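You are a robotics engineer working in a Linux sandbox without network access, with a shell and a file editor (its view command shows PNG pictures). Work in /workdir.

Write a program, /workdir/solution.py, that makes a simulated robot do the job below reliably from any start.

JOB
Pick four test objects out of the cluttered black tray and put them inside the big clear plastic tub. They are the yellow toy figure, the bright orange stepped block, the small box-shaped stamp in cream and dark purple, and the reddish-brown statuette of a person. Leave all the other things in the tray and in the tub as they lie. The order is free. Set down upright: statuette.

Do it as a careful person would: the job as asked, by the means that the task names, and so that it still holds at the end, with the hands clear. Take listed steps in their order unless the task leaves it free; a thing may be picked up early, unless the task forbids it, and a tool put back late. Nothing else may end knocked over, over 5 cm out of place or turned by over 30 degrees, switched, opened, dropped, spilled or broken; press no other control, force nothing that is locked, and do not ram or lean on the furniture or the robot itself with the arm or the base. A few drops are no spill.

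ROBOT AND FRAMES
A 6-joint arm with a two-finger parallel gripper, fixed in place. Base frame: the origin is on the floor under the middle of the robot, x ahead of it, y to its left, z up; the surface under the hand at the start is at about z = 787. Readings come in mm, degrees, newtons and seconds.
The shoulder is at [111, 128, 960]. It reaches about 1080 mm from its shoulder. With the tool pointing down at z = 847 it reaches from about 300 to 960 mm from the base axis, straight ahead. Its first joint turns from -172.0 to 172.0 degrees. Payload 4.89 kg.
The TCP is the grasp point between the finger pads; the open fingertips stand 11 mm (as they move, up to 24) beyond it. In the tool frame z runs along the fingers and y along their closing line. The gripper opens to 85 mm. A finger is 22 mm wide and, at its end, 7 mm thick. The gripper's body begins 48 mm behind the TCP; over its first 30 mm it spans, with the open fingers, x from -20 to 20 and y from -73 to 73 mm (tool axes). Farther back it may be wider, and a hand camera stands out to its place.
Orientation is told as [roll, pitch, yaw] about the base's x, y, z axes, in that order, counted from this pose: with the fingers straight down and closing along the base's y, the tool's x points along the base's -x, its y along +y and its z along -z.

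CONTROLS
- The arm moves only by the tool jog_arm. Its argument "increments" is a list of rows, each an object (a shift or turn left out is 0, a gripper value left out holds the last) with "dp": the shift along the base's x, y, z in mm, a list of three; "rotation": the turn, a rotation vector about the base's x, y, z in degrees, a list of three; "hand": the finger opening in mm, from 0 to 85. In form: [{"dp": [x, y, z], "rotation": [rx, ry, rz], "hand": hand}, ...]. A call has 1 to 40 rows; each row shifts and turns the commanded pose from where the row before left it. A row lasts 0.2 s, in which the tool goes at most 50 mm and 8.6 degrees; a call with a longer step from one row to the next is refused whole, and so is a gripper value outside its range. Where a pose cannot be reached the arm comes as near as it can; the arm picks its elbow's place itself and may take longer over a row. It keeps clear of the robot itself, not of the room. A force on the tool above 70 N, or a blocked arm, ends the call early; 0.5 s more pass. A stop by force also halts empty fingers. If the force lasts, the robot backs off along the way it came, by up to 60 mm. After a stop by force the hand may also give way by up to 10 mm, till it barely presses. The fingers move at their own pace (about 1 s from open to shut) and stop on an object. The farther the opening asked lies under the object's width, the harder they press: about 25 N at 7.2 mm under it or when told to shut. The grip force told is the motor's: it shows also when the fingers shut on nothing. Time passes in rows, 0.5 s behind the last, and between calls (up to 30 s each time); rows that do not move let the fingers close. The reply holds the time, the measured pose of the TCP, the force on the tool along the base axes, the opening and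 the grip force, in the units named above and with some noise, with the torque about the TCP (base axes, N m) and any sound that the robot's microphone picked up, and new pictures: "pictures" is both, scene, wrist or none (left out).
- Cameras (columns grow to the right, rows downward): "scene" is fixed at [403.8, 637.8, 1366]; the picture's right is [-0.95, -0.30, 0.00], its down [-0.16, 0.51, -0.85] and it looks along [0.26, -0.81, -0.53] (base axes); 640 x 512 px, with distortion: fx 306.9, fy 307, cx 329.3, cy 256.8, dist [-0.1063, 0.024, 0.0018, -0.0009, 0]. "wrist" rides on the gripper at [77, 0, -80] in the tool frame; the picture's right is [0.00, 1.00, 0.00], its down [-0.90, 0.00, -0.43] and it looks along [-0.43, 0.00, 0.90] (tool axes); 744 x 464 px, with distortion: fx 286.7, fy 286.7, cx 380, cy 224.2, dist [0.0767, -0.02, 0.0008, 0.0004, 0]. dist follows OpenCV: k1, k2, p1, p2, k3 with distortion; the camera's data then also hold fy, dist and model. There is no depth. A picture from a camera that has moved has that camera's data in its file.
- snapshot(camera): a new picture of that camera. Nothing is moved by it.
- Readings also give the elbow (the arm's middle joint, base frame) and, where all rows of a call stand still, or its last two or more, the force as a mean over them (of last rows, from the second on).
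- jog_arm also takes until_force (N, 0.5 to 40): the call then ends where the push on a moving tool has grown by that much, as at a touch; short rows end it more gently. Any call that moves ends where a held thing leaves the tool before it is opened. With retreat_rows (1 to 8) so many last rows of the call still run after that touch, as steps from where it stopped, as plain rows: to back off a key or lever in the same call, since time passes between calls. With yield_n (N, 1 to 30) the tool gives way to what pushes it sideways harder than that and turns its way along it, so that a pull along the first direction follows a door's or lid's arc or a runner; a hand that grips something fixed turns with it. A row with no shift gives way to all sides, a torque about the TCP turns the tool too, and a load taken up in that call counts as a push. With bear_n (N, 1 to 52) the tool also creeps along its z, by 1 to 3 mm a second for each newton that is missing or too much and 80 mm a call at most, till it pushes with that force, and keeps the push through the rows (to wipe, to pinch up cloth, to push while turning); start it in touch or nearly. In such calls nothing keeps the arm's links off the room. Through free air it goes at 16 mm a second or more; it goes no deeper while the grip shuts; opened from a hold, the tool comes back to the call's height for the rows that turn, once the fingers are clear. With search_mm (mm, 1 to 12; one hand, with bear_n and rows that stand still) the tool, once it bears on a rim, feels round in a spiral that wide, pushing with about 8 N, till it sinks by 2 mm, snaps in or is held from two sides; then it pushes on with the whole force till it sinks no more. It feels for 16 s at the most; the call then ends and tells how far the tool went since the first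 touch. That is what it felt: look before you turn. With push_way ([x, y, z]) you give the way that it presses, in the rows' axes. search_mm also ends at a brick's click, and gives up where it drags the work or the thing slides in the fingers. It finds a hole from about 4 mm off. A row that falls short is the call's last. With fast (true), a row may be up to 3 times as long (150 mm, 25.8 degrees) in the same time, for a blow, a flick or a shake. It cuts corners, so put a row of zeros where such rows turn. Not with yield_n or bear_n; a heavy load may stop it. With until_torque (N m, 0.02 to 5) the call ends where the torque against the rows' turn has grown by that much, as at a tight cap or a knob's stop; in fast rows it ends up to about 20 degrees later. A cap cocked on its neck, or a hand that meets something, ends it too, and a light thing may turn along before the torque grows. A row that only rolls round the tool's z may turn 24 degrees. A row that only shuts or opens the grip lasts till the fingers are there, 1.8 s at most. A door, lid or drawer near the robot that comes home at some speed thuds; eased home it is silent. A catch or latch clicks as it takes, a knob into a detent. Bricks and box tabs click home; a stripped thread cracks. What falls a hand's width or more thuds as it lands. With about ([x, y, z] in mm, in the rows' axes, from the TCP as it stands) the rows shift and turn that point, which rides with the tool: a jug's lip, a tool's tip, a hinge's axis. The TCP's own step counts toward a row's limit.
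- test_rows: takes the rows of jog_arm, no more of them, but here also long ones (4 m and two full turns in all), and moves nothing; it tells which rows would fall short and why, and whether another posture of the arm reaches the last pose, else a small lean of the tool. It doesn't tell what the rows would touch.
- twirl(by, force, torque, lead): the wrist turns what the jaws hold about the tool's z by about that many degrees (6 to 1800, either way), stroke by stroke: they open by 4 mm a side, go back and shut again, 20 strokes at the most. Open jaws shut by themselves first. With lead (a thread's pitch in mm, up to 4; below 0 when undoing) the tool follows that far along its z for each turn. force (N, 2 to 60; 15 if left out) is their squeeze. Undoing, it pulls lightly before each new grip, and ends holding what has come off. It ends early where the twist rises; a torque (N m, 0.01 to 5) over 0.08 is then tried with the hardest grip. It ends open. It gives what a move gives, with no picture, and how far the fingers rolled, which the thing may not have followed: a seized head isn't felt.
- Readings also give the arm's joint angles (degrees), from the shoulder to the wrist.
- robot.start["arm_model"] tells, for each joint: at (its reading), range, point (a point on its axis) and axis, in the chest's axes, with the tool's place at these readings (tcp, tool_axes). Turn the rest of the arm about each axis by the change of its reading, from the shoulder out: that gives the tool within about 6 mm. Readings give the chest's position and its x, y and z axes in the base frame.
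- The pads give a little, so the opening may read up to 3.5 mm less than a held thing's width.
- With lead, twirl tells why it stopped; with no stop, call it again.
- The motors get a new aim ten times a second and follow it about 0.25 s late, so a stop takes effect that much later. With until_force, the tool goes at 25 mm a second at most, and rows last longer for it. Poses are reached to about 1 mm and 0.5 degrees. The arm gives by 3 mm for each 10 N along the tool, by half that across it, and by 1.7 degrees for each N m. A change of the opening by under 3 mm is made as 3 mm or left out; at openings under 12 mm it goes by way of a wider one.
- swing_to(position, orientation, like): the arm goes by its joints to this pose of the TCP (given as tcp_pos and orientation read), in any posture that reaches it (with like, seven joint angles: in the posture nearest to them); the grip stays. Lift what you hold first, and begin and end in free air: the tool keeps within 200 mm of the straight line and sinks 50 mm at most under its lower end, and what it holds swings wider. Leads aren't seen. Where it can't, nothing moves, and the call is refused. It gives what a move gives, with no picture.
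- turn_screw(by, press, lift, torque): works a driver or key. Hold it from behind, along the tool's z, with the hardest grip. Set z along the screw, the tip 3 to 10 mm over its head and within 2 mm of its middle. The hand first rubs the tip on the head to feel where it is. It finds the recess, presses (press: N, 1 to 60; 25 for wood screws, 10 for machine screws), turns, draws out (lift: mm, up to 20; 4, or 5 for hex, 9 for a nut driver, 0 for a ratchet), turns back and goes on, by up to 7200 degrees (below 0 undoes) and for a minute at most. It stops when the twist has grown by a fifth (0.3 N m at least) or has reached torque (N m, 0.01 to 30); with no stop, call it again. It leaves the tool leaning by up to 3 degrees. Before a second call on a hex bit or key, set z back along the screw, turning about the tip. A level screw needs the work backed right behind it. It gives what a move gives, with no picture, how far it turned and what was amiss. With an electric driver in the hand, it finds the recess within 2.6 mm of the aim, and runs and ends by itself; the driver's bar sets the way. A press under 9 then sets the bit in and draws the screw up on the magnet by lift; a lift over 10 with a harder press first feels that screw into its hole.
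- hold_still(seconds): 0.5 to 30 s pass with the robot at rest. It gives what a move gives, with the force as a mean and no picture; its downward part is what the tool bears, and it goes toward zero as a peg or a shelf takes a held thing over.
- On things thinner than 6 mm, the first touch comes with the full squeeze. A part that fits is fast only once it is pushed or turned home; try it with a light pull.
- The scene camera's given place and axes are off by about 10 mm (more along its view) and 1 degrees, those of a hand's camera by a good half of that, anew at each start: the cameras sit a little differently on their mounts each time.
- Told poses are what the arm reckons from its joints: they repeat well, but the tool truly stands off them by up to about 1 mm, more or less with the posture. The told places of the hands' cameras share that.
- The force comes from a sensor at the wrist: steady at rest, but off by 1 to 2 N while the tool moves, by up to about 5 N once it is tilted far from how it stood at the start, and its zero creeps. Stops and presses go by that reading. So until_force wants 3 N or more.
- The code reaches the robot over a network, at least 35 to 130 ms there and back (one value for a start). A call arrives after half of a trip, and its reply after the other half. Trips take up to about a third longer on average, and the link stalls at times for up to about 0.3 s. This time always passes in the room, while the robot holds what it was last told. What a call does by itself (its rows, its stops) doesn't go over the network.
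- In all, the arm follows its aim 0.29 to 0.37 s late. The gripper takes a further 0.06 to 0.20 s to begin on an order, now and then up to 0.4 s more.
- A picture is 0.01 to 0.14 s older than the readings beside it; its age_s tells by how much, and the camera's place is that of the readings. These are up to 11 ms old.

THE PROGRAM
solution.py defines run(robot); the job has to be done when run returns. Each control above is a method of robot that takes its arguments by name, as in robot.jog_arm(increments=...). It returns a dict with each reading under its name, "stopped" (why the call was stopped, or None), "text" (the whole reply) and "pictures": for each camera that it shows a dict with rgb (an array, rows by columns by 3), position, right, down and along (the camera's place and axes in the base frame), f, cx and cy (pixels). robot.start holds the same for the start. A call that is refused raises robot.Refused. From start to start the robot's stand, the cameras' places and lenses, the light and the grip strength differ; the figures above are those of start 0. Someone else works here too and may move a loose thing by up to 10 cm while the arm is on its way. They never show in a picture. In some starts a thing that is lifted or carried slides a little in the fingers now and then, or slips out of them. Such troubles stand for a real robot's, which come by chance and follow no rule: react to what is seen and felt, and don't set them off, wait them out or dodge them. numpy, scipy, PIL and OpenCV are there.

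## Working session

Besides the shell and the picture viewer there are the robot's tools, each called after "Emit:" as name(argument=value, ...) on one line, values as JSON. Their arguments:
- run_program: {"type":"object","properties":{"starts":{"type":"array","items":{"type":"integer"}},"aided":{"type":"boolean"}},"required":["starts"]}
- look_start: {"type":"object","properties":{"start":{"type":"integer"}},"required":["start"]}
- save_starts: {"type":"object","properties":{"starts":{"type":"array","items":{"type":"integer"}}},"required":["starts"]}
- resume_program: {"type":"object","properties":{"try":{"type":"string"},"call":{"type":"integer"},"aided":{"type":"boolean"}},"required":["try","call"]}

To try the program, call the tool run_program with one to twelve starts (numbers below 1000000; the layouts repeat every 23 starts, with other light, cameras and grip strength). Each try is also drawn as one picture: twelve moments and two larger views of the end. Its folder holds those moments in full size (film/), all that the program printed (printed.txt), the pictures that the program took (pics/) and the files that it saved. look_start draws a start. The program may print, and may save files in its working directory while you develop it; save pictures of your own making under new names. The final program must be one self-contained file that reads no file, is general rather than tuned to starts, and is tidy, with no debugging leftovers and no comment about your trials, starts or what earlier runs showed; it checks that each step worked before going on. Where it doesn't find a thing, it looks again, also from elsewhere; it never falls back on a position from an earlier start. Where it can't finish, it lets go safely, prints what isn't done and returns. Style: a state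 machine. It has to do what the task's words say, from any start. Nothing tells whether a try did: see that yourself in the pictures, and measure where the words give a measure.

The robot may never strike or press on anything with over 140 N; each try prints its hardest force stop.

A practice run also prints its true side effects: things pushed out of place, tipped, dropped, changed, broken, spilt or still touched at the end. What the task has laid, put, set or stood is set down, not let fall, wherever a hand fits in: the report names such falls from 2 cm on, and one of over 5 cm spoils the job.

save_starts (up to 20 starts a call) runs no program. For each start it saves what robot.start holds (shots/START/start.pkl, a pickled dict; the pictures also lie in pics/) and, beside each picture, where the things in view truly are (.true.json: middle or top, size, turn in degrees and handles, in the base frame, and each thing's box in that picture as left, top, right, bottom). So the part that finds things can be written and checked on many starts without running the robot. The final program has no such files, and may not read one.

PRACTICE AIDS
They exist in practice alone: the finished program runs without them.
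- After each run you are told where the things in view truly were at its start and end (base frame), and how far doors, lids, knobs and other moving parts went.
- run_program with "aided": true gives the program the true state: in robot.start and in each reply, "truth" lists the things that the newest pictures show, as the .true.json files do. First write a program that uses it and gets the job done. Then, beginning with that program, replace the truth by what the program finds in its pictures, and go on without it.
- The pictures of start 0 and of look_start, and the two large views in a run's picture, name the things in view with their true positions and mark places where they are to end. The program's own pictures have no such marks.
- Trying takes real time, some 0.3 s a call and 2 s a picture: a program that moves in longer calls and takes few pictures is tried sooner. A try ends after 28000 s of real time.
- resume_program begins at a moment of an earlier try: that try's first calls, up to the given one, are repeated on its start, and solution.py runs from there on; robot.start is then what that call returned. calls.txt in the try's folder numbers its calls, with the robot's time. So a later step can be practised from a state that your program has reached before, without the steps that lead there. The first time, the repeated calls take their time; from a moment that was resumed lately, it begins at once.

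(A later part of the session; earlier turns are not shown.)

View /workdir/dev/ovw0.png

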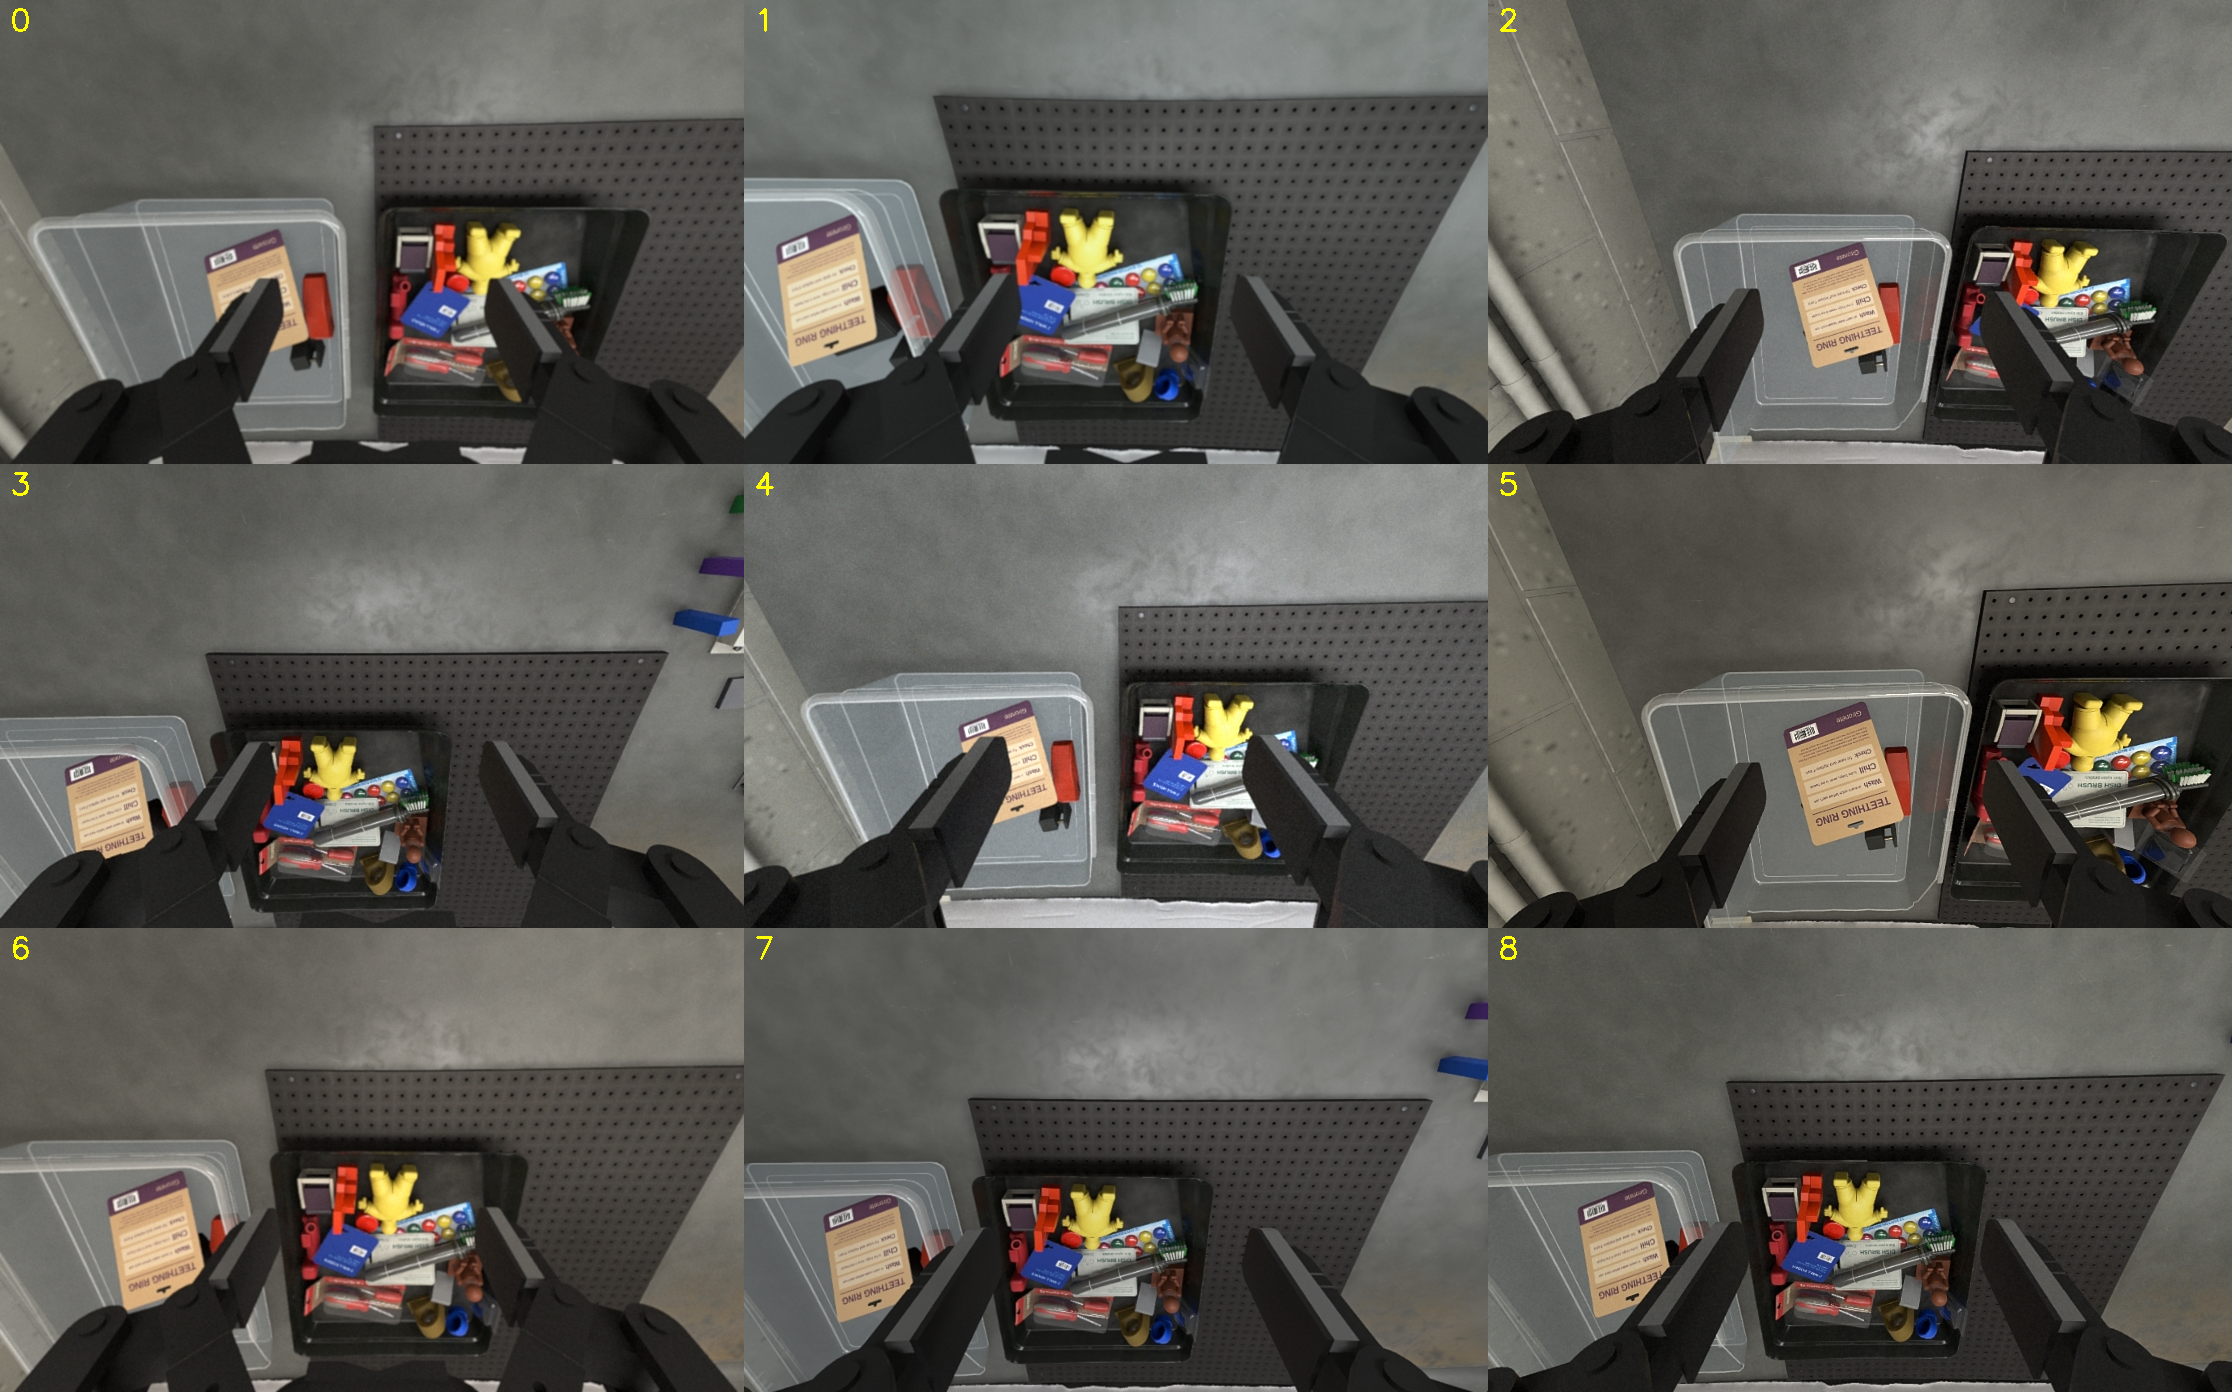

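View /workdir/dev/ovw1.png

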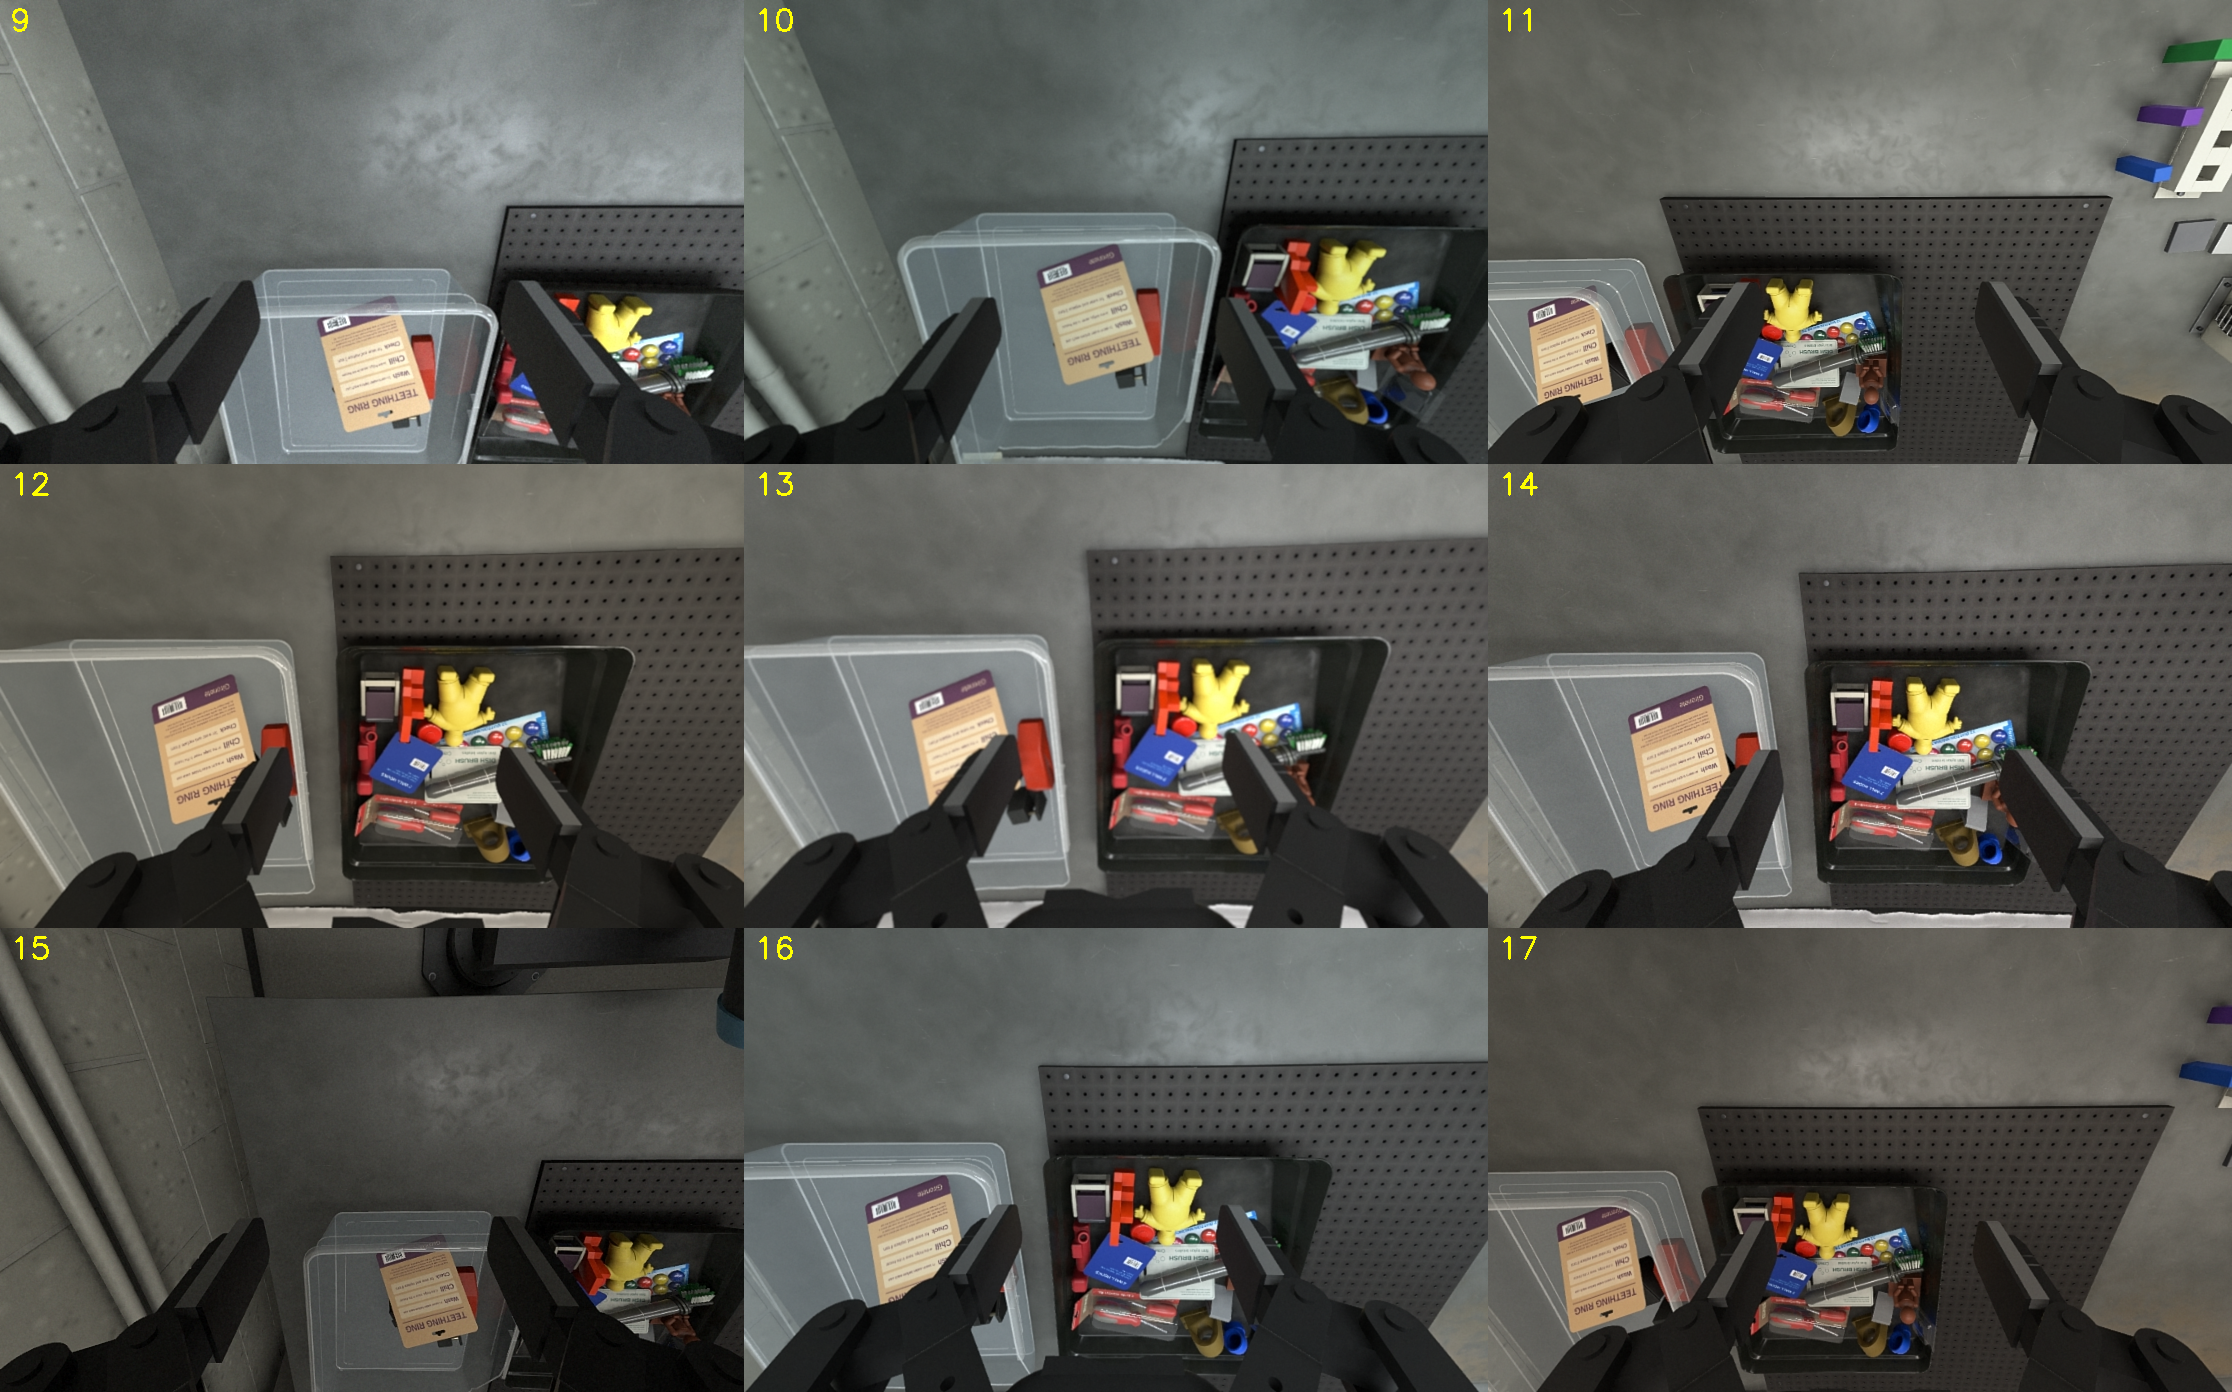

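```bash
cd /workdir; cat > dev/cams.py <<'E'
import pickle,json,cv2,numpy as np
np.set_printoptions(precision=3,suppress=True)
for s in range(26):
    d=pickle.load(open(f'shots/{s}/start.pkl','rb'))
    p=d['pictures']['wrist']; q=d['pictures']['scene']
    print(s,(p['position']-d['tcp_pos']).round(1),p['along'],p['f'],p['cx'],p['cy'],p['dist'],p['rgb'].shape,'|',q['f'],q['rgb'].shape,d['finger_gap'])
E
python3 dev/cams.py
```

```text
0 [-76.2   0.5  81.4] [ 0.43   0.002 -0.903] 286.7 380.0 224.2 [ 0.077 -0.02   0.001  0.     0.   ] (464, 744, 3) | 306.9 (512, 640, 3) 85.3
1 [-77.7  -0.2  81.5] [ 0.429  0.    -0.903] 286.7 380.0 224.2 [ 0.077 -0.02   0.001  0.     0.   ] (464, 744, 3) | 324.8 (512, 640, 3) 85.3
2 [-76.    0.6  81.3] [ 0.432 -0.002 -0.902] 286.7 380.0 224.2 [ 0.077 -0.02   0.001  0.     0.   ] (464, 744, 3) | 289.5 (512, 640, 3) 85.2
3 [-77.   -1.3  81. ] [ 0.431  0.001 -0.902] 286.7 380.0 224.2 [ 0.077 -0.02   0.001  0.     0.   ] (464, 744, 3) | 337.5 (512, 640, 3) 85.1
4 [-76.1  -0.3  81.4] [ 0.43  -0.002 -0.903] 286.7 380.0 224.2 [ 0.077 -0.02   0.001  0.     0.   ] (464, 744, 3) | 350.3 (512, 640, 3) 85.2
5 [-75.9   0.1  81.6] [ 0.429  0.001 -0.903] 286.7 380.0 224.2 [ 0.077 -0.02   0.001  0.     0.   ] (464, 744, 3) | 362.7 (512, 640, 3) 85.2
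6 [-76.3   0.9  81.5] [ 0.432 -0.001 -0.902] 286.7 380.0 224.2 [ 0.077 -0.02   0.001  0.     0.   ] (464, 744, 3) | 349.8 (512, 640, 3) 85.1
7 [-77.3   0.7  81.5] [ 0.43  -0.001 -0.903] 286.7 380.0 224.2 [ 0.077 -0.02   0.001  0.     0.   ] (464, 744, 3) | 358.3 (512, 640, 3) 85.2
8 [-76.1  -0.6  81. ] [ 0.431 -0.    -0.902] 286.7 380.0 224.2 [ 0.077 -0.02   0.001  0.     0.   ] (464, 744, 3) | 312.9 (512, 640, 3) 85.3
9 [-77.2  -0.7  81. ] [ 0.43  -0.001 -0.903] 286.7 380.0 224.2 [ 0.077 -0.02   0.001  0.     0.   ] (464, 744, 3) | 377.4 (512, 640, 3) 85.1
10 [-76.8   1.2  81.7] [ 0.431 -0.002 -0.902] 286.7 380.0 224.2 [ 0.077 -0.02   0.001  0.     0.   ] (464, 744, 3) | 328.7 (512, 640, 3) 85.1
11 [-77.2  -0.7  81.5] [ 0.428 -0.003 -0.904] 286.7 380.0 224.2 [ 0.077 -0.02   0.001  0.     0.   ] (464, 744, 3) | 301.4 (512, 640, 3) 85.1
12 [-76.8   0.7  81. ] [ 0.431  0.001 -0.902] 286.7 380.0 224.2 [ 0.077 -0.02   0.001  0.     0.   ] (464, 744, 3) | 323.3 (512, 640, 3) 85.0
13 [-76.3  -0.2  81.6] [ 0.43   0.001 -0.903] 286.7 380.0 224.2 [ 0.077 -0.02   0.001  0.     0.   ] (464, 744, 3) | 297.9 (512, 640, 3) 85.2
14 [-76.2  -0.3  81.6] [ 0.431  0.001 -0.903] 286.7 380.0 224.2 [ 0.077 -0.02   0.001  0.     0.   ] (464, 744, 3) | 303.2 (512, 640, 3) 85.3
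15 [-76.6   0.8  81.6] [ 0.43   0.001 -0.903] 286.7 380.0 224.2 [ 0.077 -0.02   0.001  0.     0.   ] (464, 744, 3) | 378.0 (512, 640, 3) 85.1
16 [-77.7   0.8  81.4] [ 0.431  0.    -0.902] 286.7 380.0 224.2 [ 0.077 -0.02   0.001  0.     0.   ] (464, 744, 3) | 297.0 (512, 640, 3) 85.2
17 [-77.9  -0.7  81.2] [ 0.433  0.001 -0.901] 286.7 380.0 224.2 [ 0.077 -0.02   0.001  0.     0.   ] (464, 744, 3) | 359.4 (512, 640, 3) 85.2
18 [-77.7  -0.2  81.3] [ 0.429 -0.    -0.903] 286.7 380.0 224.2 [ 0.077 -0.02   0.001  0.     0.   ] (464, 744, 3) | 298.8 (512, 640, 3) 85.2
19 [-76.8   1.2  81.9] [ 0.427 -0.001 -0.904] 286.7 380.0 224.2 [ 0.077 -0.02   0.001  0.     0.   ] (464, 744, 3) | 283.7 (512, 640, 3) 85.2
20 [-75.9  -1.   80.1] [ 0.43   0.    -0.903] 286.7 380.0 224.2 [ 0.077 -0.02   0.001  0.     0.   ] (464, 744, 3) | 286.3 (512, 640, 3) 85.1
21 [-76.2  -0.3  81.2] [ 0.433  0.001 -0.901] 286.7 380.0 224.2 [ 0.077 -0.02   0.001  0.     0.   ] (464, 744, 3) | 282.3 (512, 640, 3) 85.1
22 [-77.7   0.5  80.8] [ 0.43  -0.002 -0.903] 286.7 380.0 224.2 [ 0.077 -0.02   0.001  0.     0.   ] (464, 744, 3) | 356.4 (512, 640, 3) 85.2
23 [-78.3   0.4  81.4] [ 0.433 -0.001 -0.901] 286.7 380.0 224.2 [ 0.077 -0.02   0.001  0.     0.   ] (464, 744, 3) | 382.6 (512, 640, 3) 85.2
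24 [-77.   -0.6  81.4] [ 0.43  -0.    -0.903] 286.7 380.0 224.2 [ 0.077 -0.02   0.001  0.     0.   ] (464, 744, 3) | 356.4 (512, 640, 3) 85.3
25 [-77.7  -0.5  81.6] [ 0.43  -0.001 -0.903] 286.7 380.0 224.2 [ 0.077 -0.02   0.001  0.     0.   ] (464, 744, 3) | 326.3 (512, 640, 3) 85.2
```

```bash
cd /workdir; cat > solution.py <<'E'
import numpy as np, pickle
from scipy.spatial.transform import Rotation as Rot
R0=np.diag([-1.,1,-1])
def rot_of(o): return Rot.from_euler('xyz',o,degrees=True).as_matrix()@R0
def run(robot):
    st=robot.start
    log=[st]
    cur=[np.array(st['tcp_pos']),rot_of(st['orientation'])]
    def go(p,o,pic='wrist',hand=85):
        p=np.array(p,float);R=rot_of(o)
        rv=Rot.from_matrix(R@cur[1].T).as_rotvec(degrees=True);d=p-cur[0]
        n=int(max(1,np.ceil(np.linalg.norm(d)/40),np.ceil(np.linalg.norm(rv)/8)))
        rows=[dict(dp=list(d/n),rotation=list(rv/n),hand=hand)]*n+[dict(dp=[0,0,0])]*2
        t=robot.test_rows(increments=rows)
        print('TEST',t)
        r=robot.jog_arm(increments=rows,pictures=pic)
        print(p,o,r['text'])
        cur[0]=np.array(r['tcp_pos']);cur[1]=rot_of(r['orientation'])
        log.append(r)
    go([650,0,1100],[0,0,0],'both')
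    go([750,0,1050],[0,0,0])
    go([750,100,1050],[0,0,0])
    go([750,200,1050],[0,0,0])
    go([800,280,1000],[0,0,0],'both')
    go([800,240,980],[0,0,0])
    go([800,240,980],[0,0,45])
    go([800,240,980],[0,0,90],'both')
    go([750,150,980],[0,0,90])
    go([720,100,940],[0,0,0])
    go([720,20,940],[0,0,0])
    go([720,20,940],[0,20,0])
    go([720,20,1050],[0,0,0])
    go([750,-250,1050],[0,0,0],'both')
    go([750,-350,1050],[0,0,0])
    go([750,-350,1050],[0,20,0])
    go([750,-350,1050],[0,0,-60],'both')
    pickle.dump(log,open('log.pkl','wb'))
E
python3 - <<'E'
import cv2,numpy as np
ims=[cv2.imread(f'/workdir/shots/{s}/pics/000_scene.png') for s in (0,1,2,4)]
cv2.imwrite('/workdir/dev/t.png',cv2.resize(np.vstack([np.hstack(ims[:2]),np.hstack(ims[2:])]),None,fx=1.5,fy=1.5,interpolation=cv2.INTER_CUBIC))
E
```

```text
(no output)
```

View /workdir/dev/t.png

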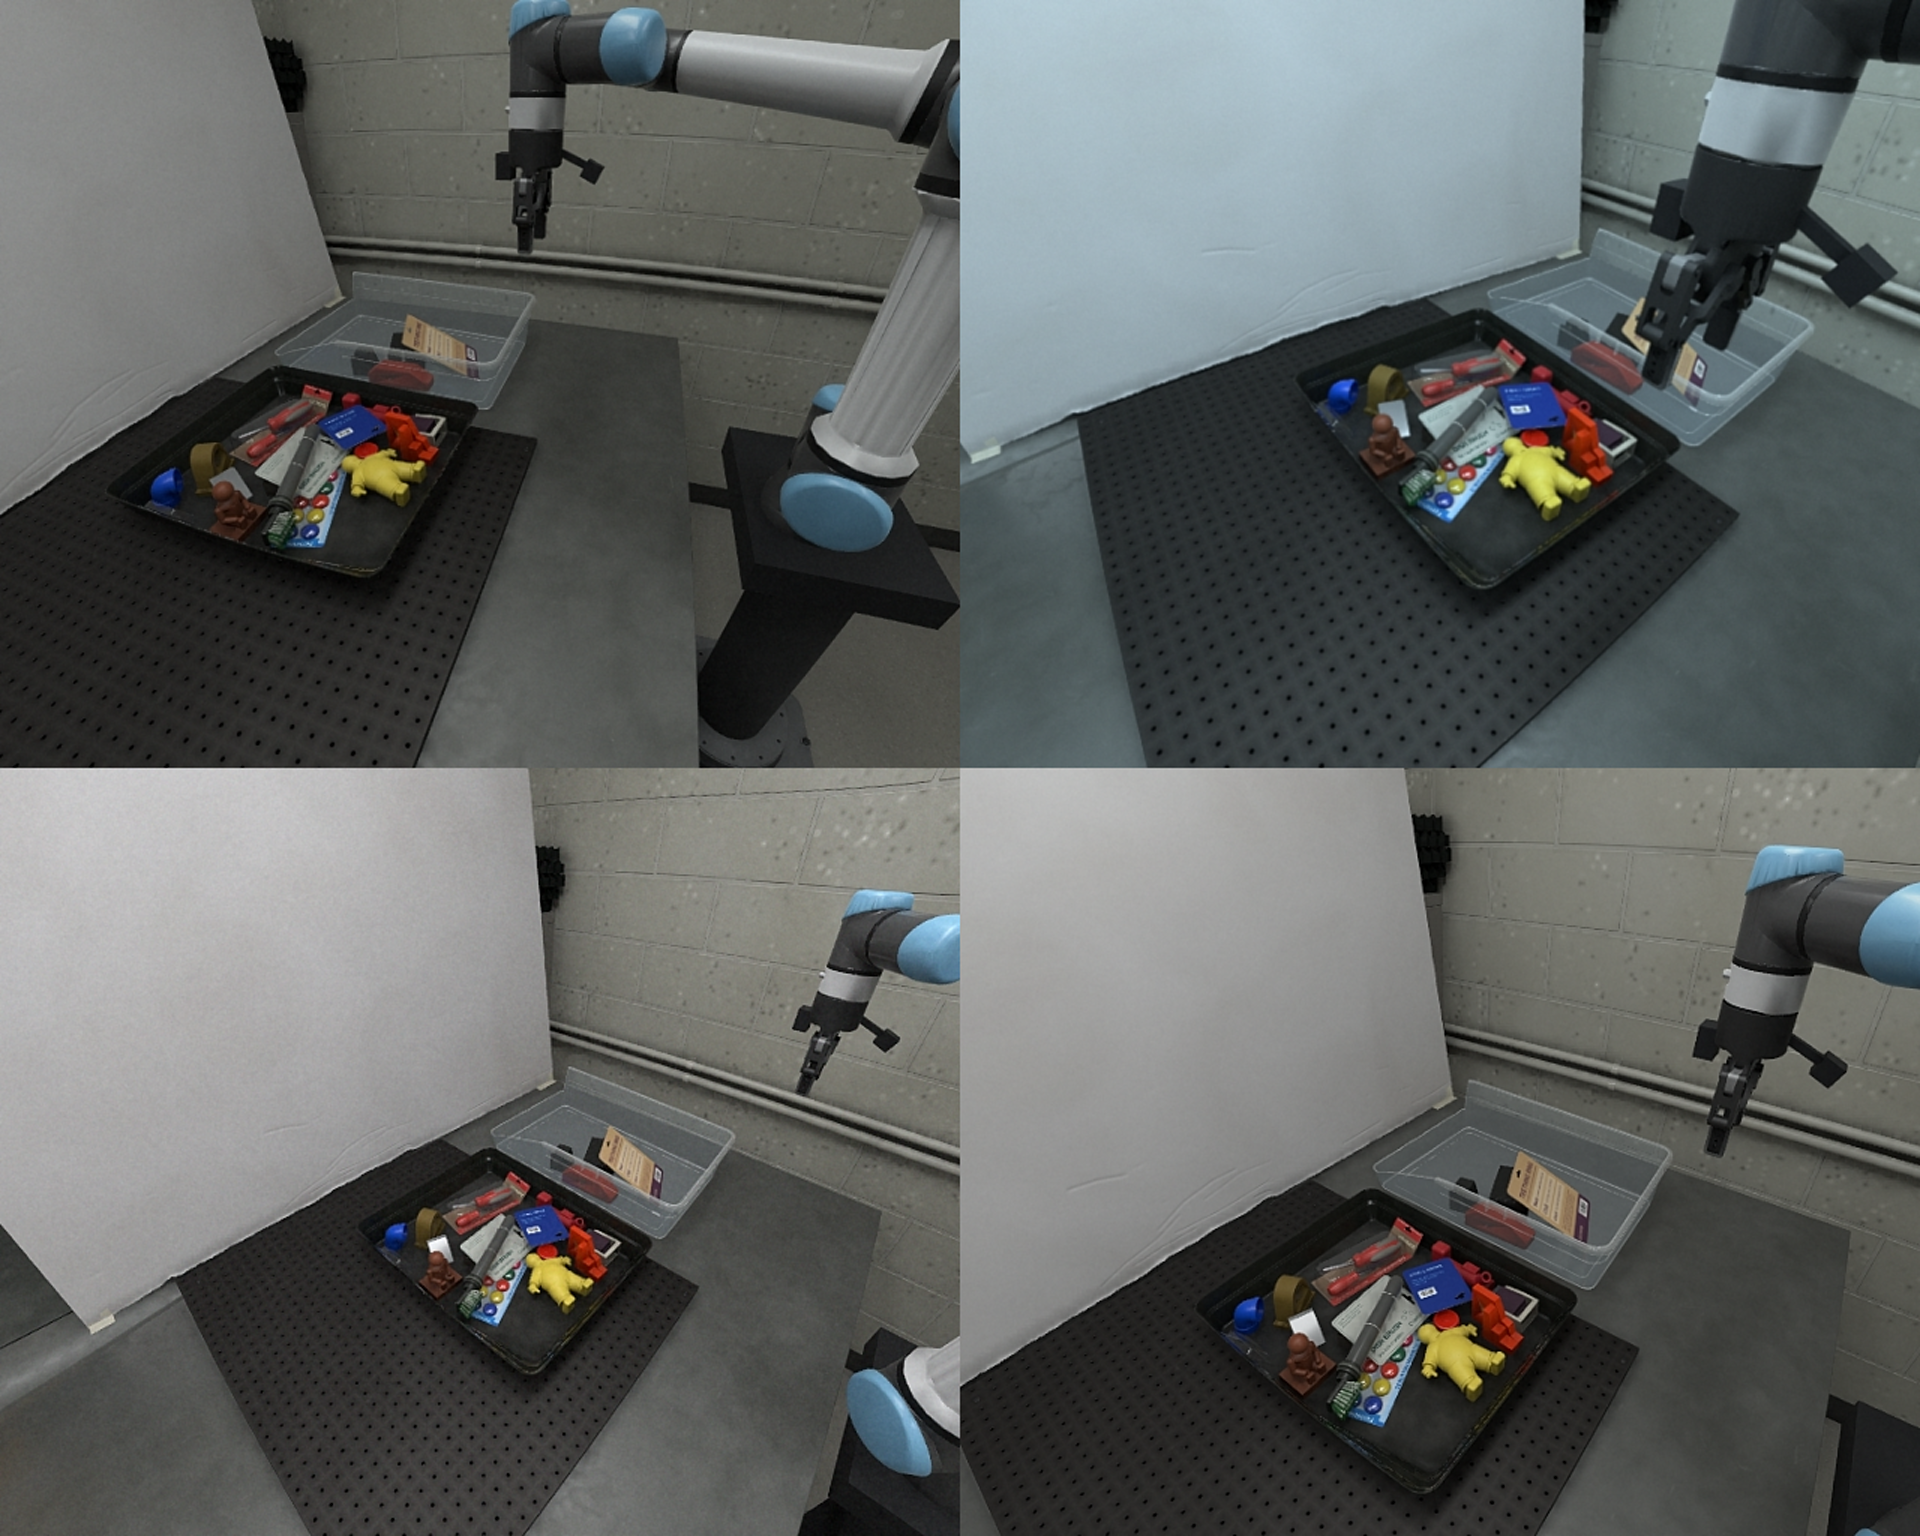

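Emit:
run_program(starts=[2], aided=true)

```text
start 2: the program ran to its end; ended at 36 s after 34 calls; force stops 0; side effects: none; picture: runs/003_start2/film.png
truly, at the start (base frame, mm): toy figure middle [718.0, 136.0, 824.0], turned -93.0 degrees; printed step block middle [697.0, 55.0, 840.0], turned -94.0 degrees; self-inking stamp middle [691.0, 4.0, 821.0], turned 89.0 degrees; printed statuette middle [883.0, 294.0, 846.0], turned -90.0 degrees
truly, at the end (base frame, mm): toy figure middle [718.0, 136.0, 824.0], turned -93.0 degrees; printed step block middle [697.0, 55.0, 840.0], turned -94.0 degrees; self-inking stamp middle [691.0, 4.0, 821.0], turned 89.0 degrees; printed statuette middle [883.0, 294.0, 846.0], turned -90.0 degrees; teether pack middle [783.0, -284.0, 835.0], turned -68.0 degrees; storage tub middle [880.0, -326.0, 854.0], turned -90.0 degrees; project box lid middle [872.0, -291.0, 838.0], turned -68.0 degrees; project box middle [871.0, -289.0, 814.0], turned -68.0 degrees; printed ramp middle [838.0, -182.0, 815.0], turned -87.0 degrees; pin bracket middle [952.0, -216.0, 816.0], turned -78.0 degrees; pipe connector middle [817.0, -20.0, 828.0], turned -90.0 degrees; stamp grip middle [706.0, 4.0, 820.0], slid to -0.0 (shut 0.0, open 11.0)
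truly, parts that move: stamp grip slides from 0 (shut) to 11 (open) mm: -0 at the start, -0 to -0 on the way, -0 at the end
 a turn about the tool's z of: [0.0, 0.0]
chest position: [-0.1, -0.2, 960.0]
chest axes: [[1.0, 0.0, 0.0], [0.0, 1.0, 0.0], [0.0, 0.0, 1.0]]
TEST {'stopped': None, 'text': 'every row is in reach', 'every row is in reach': '', 'truth': [{'name': 'toy figure', 'centre': [718.0, 136.0, 824.0], 'size': [119.0, 143.0, 42.0], 'yaw': -93.0, 'tilt': 0, 'foot_top_z': [803.0, 844.0]}, {'name': 'printed step block', 'centre': [697.0, 55.0, 840.0], 'size': [33.0, 98.0, 75.0], 'yaw': -94.0, 'tilt': 0, 'foot_top_z': [803.0, 878.0]}, {'name': 'self-inking stamp', 'centre': [691.0, 4.0, 821.0], 'size': [60.0, 36.0, 66.0], 'yaw': 89.0, 'tilt': 92, 'foot_top_z': [802.0, 840.0]}, {'name': 'printed statuette', 'centre': [883.0, 294.0, 846.0], 'size': [69.0, 57.0, 87.0], 'yaw': -90.0, 'tilt': 0, 'foot_top_z': [803.0, 890.0]}, {'name': 'teether pack', 'centre': [783.0, -284.0, 835.0], 'size': [163.0, 203.0, 29.0], 'yaw': -68.0, 'tilt': 33, 'foot_top_z': [767.0, 903.0]}, {'name': 'storage tub', 'centre': [880.0, -326.0, 854.0], 'size': [443.0, 597.0, 133.0], 'yaw': -90.0, 'tilt': 0, 'foot_top_z': [787.0, 920.0]}, {'name': 'project box lid', 'centre': [872.0, -291.0, 838.0], 'size': [135.0, 85.0, 8.0], 'yaw': -68.0, 'tilt': 0, 'foot_top_z': [834.0, 842.0]}, {'name': 'project box', 'centre': [871.0, -289.0, 814.0], 'size': [130.0, 85.0, 48.0], 'yaw': -68.0, 'tilt': 0, 'foot_top_z': [790.0, 838.0]}, {'name': 'printed ramp', 'centre': [838.0, -182.0, 815.0], 'size': [44.0, 150.0, 50.0], 'yaw': -87.0, 'tilt': 0, 'foot_top_z': [790.0, 840.0]}, {'name': 'pin bracket', 'centre': [952.0, -216.0, 816.0], 'size': [60.0, 50.0, 52.0], 'yaw': -78.0, 'tilt': 0, 'foot_top_z': [790.0, 842.0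]}, {'name': 'pipe connector', 'centre': [817.0, -20.0, 828.0], 'size': [36.0, 136.0, 49.0], 'yaw': -90.0, 'tilt': 0, 'foot_top_z': [803.0, 852.0]}, {'name': 'stamp grip', 'centre': [706.0, 4.0, 820.0], 'handles': [[737.0, 3.0, 819.0]], 'moves': 'slides', 'axis': [-1.0, 0.01, 0.04], 'now': -0.0, 'shut_open': [0.0, 11.0]}], 'pictures': {}}
[ 750. -350. 1050.] [0, 0, -60] clock: 36.0
tcp_pos: [751.9, -350.8, 1051.0]
orientation: [0.3, 0.4, -59.8]
contact_force: [0.3, 0.5, 1.4]
mean force: [0.43, 0.27, 1.32]
moment: [-0.07, 0.05, -0.01]
finger_gap: 85.2
grip_force: 0.0
joint angles: [-37.0, 40.0, 0.0, 48.9, 88.6, 89.5, 22.8]
elbow: [281.9, -159.1, 1286.0]
joints allow a turn about the tool's z of: [150.0, -190.0]
chest position: [-0.1, -0.2, 960.0]
chest axes: [[1.0, 0.0, 0.0], [0.0, 1.0, 0.0], [0.0, 0.0, 1.0]]
```

```bash
cd /workdir; ls runs/003_start2 runs/003_start2/pics | head -80; cat runs/003_start2/calls.txt | cut -c1-200 | head; grep -v TEST runs/003_start2/printed.txt | grep -E "^\[|tcp_pos|orient|contact" | paste - - - - | cut -c1-200; grep TEST runs/003_start2/printed.txt | cut -c1-200
```

```text
runs/003_start2:
calls.txt
film
film.png
log.pkl
pics
printed.txt
solution.py

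runs/003_start2/pics:
000_scene.json
000_scene.png
000_wrist.json
000_wrist.png
002_scene.json
002_scene.png
002_wrist.json
002_wrist.png
004_wrist.json
004_wrist.png
006_wrist.json
006_wrist.png
008_wrist.json
008_wrist.png
011_scene.json
011_scene.png
011_wrist.json
011_wrist.png
013_wrist.json
013_wrist.png
015_wrist.json
015_wrist.png
017_scene.json
017_scene.png
017_wrist.json
017_wrist.png
019_wrist.json
019_wrist.png
021_wrist.json
021_wrist.png
024_wrist.json
024_wrist.png
026_wrist.json
026_wrist.png
028_wrist.json
028_wrist.png
031_scene.json
031_scene.png
031_wrist.json
031_wrist.png
033_wrist.json
033_wrist.png
035_wrist.json
035_wrist.png
037_scene.json
037_scene.png
037_wrist.json
037_wrist.png
1 0.1 s test_rows
2 2.8 s jog_arm
3 2.9 s test_rows
4 4.6 s jog_arm
5 4.7 s test_rows
6 6.4 s jog_arm
7 6.5 s test_rows
8 8.1 s jog_arm
9 8.2 s test_rows
10 9.9 s jog_arm
[ 650.    0. 1100.] [0, 0, 0] clock: 2.8	tcp_pos: [649.7, -0.2, 1100.3]	orientation: [0.0, -0.1, -0.1]	contact_force: [-0.3, -0.5, 1.1]
[ 750.    0. 1050.] [0, 0, 0] clock: 4.6	tcp_pos: [750.4, 0.4, 1049.6]	orientation: [0.0, -0.1, -0.1]	contact_force: [0.6, -0.5, 0.4]
[ 750.  100. 1050.] [0, 0, 0] clock: 6.4	tcp_pos: [750.2, 100.0, 1051.0]	orientation: [0.1, 0.2, 0.4]	contact_force: [-0.6, -0.3, 0.8]
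[ 750.  200. 1050.] [0, 0, 0] clock: 8.1	tcp_pos: [749.9, 199.4, 1049.7]	orientation: [0.1, 0.3, -0.1]	contact_force: [-0.7, -0.2, 0.5]
[ 800.  280. 1000.] [0, 0, 0] clock: 9.9	tcp_pos: [800.0, 280.3, 999.3]	orientation: [-0.1, -0.3, -0.2]	contact_force: [-0.1, 0.7, 1.0]
[800. 240. 980.] [0, 0, 0] clock: 11.5	tcp_pos: [800.0, 239.7, 980.6]	orientation: [-0.1, -0.3, -0.2]	contact_force: [0.1, -0.2, 0.5]
[800. 240. 980.] [0, 0, 45] clock: 13.9	tcp_pos: [799.6, 240.3, 979.9]	orientation: [0.0, 0.2, 45.5]	contact_force: [0.0, 0.4, 1.0]
[800. 240. 980.] [0, 0, 90] clock: 16.2	tcp_pos: [800.3, 239.4, 979.8]	orientation: [0.0, 0.3, 89.9]	contact_force: [0.3, 0.3, 1.6]
[750. 150. 980.] [0, 0, 90] clock: 18.0	tcp_pos: [750.1, 150.5, 979.6]	orientation: [0.0, -0.4, 89.9]	contact_force: [0.2, -0.5, 1.3]
[720. 100. 940.] [0, 0, 0] clock: 21.7	tcp_pos: [720.1, 99.8, 940.2]	orientation: [0.3, 0.2, 0.0]	contact_force: [0.0, 0.7, 1.4]
[720.  20. 940.] [0, 0, 0] clock: 23.3	tcp_pos: [719.9, 19.8, 940.3]	orientation: [-0.1, -0.2, 0.0]	contact_force: [0.6, 0.3, 0.4]
[720.  20. 940.] [0, 20, 0] clock: 25.1	tcp_pos: [719.5, 20.6, 940.6]	orientation: [-0.1, 20.2, 0.1]	contact_force: [-0.3, 0.5, -0.4]
[ 720.   20. 1050.] [0, 0, 0] clock: 26.9	tcp_pos: [720.4, 19.6, 1049.5]	orientation: [0.0, -0.1, 0.1]	contact_force: [0.2, 0.3, 0.9]
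[ 750. -250. 1050.] [0, 0, 0] clock: 29.4	tcp_pos: [750.1, -249.4, 1050.0]	orientation: [0.0, -0.1, 0.1]	contact_force: [0.5, 1.3, 0.7]
[ 750. -350. 1050.] [0, 0, 0] clock: 31.3	tcp_pos: [749.5, -350.3, 1050.2]	orientation: [0.0, -0.1, -0.5]	contact_force: [-0.9, 0.9, 0.2]
[ 750. -350. 1050.] [0, 20, 0] clock: 33.2	tcp_pos: [748.6, -349.4, 1049.0]	orientation: [-0.1, 20.0, 0.1]	contact_force: [-0.6, -0.3, 0.2]
[ 750. -350. 1050.] [0, 0, -60] clock: 36.0	tcp_pos: [751.9, -350.8, 1051.0]	orientation: [0.3, 0.4, -59.8]	contact_force: [0.3, 0.5, 1.4]
TEST {'stopped': None, 'text': 'every row is in reach', 'every row is in reach': '', 'truth': [{'name': 'toy figure', 'centre': [718.0, 136.0, 824.0], 'size': [119.0, 143.0, 42.0], 'yaw': -93.0, 'tilt
TEST {'stopped': None, 'text': 'every row is in reach', 'every row is in reach': '', 'truth': [{'name': 'toy figure', 'centre': [718.0, 136.0, 824.0], 'size': [119.0, 143.0, 42.0], 'yaw': -93.0, 'tilt
TEST {'stopped': None, 'text': 'every row is in reach', 'every row is in reach': '', 'truth': [{'name': 'toy figure', 'centre': [718.0, 136.0, 824.0], 'size': [119.0, 143.0, 42.0], 'yaw': -93.0, 'tilt
TEST {'stopped': None, 'text': 'every row is in reach', 'every row is in reach': '', 'truth': [{'name': 'toy figure', 'centre': [718.0, 136.0, 824.0], 'size': [119.0, 143.0, 42.0], 'yaw': -93.0, 'tilt
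TEST {'stopped': None, 'text': 'every row is in reach', 'every row is in reach': '', 'truth': [{'name': 'toy figure', 'centre': [718.0, 136.0, 824.0], 'size': [119.0, 143.0, 42.0], 'yaw': -93.0, 'tilt
TEST {'stopped': None, 'text': 'every row is in reach', 'every row is in reach': '', 'truth': [{'name': 'toy figure', 'centre': [718.0, 136.0, 824.0], 'size': [119.0, 143.0, 42.0], 'yaw': -93.0, 'tilt
TEST {'stopped': None, 'text': 'every row is in reach', 'every row is in reach': '', 'truth': [{'name': 'toy figure', 'centre': [718.0, 136.0, 824.0], 'size': [119.0, 143.0, 42.0], 'yaw': -93.0, 'tilt
TEST {'stopped': None, 'text': 'every row is in reach', 'every row is in reach': '', 'truth': [{'name': 'toy figure', 'centre': [718.0, 136.0, 824.0], 'size': [119.0, 143.0, 42.0], 'yaw': -93.0, 'tilt
TEST {'stopped': None, 'text': 'every row is in reach', 'every row is in reach': '', 'truth': [{'name': 'toy figure', 'centre': [718.0, 136.0, 824.0], 'size': [119.0, 143.0, 42.0], 'yaw': -93.0, 'tilt
TEST {'stopped': None, 'text': 'every row is in reach', 'every row is in reach': '', 'truth': [{'name': 'toy figure', 'centre': [718.0, 136.0, 824.0], 'size': [119.0, 143.0, 42.0], 'yaw': -93.0, 'tilt
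TEST {'stopped': None, 'text': 'every row is in reach', 'every row is in reach': '', 'truth': [{'name': 'toy figure', 'centre': [718.0, 136.0, 824.0], 'size': [119.0, 143.0, 42.0], 'yaw': -93.0, 'tilt
TEST {'stopped': None, 'text': 'every row is in reach', 'every row is in reach': '', 'truth': [{'name': 'toy figure', 'centre': [718.0, 136.0, 824.0], 'size': [119.0, 143.0, 42.0], 'yaw': -93.0, 'tilt
TEST {'stopped': None, 'text': 'every row is in reach', 'every row is in reach': '', 'truth': [{'name': 'toy figure', 'centre': [718.0, 136.0, 824.0], 'size': [119.0, 143.0, 42.0], 'yaw': -93.0, 'tilt
TEST {'stopped': None, 'text': 'every row is in reach', 'every row is in reach': '', 'truth': [{'name': 'toy figure', 'centre': [718.0, 136.0, 824.0], 'size': [119.0, 143.0, 42.0], 'yaw': -93.0, 'tilt
TEST {'stopped': None, 'text': 'every row is in reach', 'every row is in reach': '', 'truth': [{'name': 'toy figure', 'centre': [718.0, 136.0, 824.0], 'size': [119.0, 143.0, 42.0], 'yaw': -93.0, 'tilt
TEST {'stopped': None, 'text': 'every row is in reach', 'every row is in reach': '', 'truth': [{'name': 'toy figure', 'centre': [718.0, 136.0, 824.0], 'size': [119.0, 143.0, 42.0], 'yaw': -93.0, 'tilt
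TEST {'stopped': None, 'text': 'every row is in reach', 'every row is in reach': '', 'truth': [{'name': 'toy figure', 'centre': [718.0, 136.0, 824.0], 'size': [119.0, 143.0, 42.0], 'yaw': -93.0, 'tilt
```

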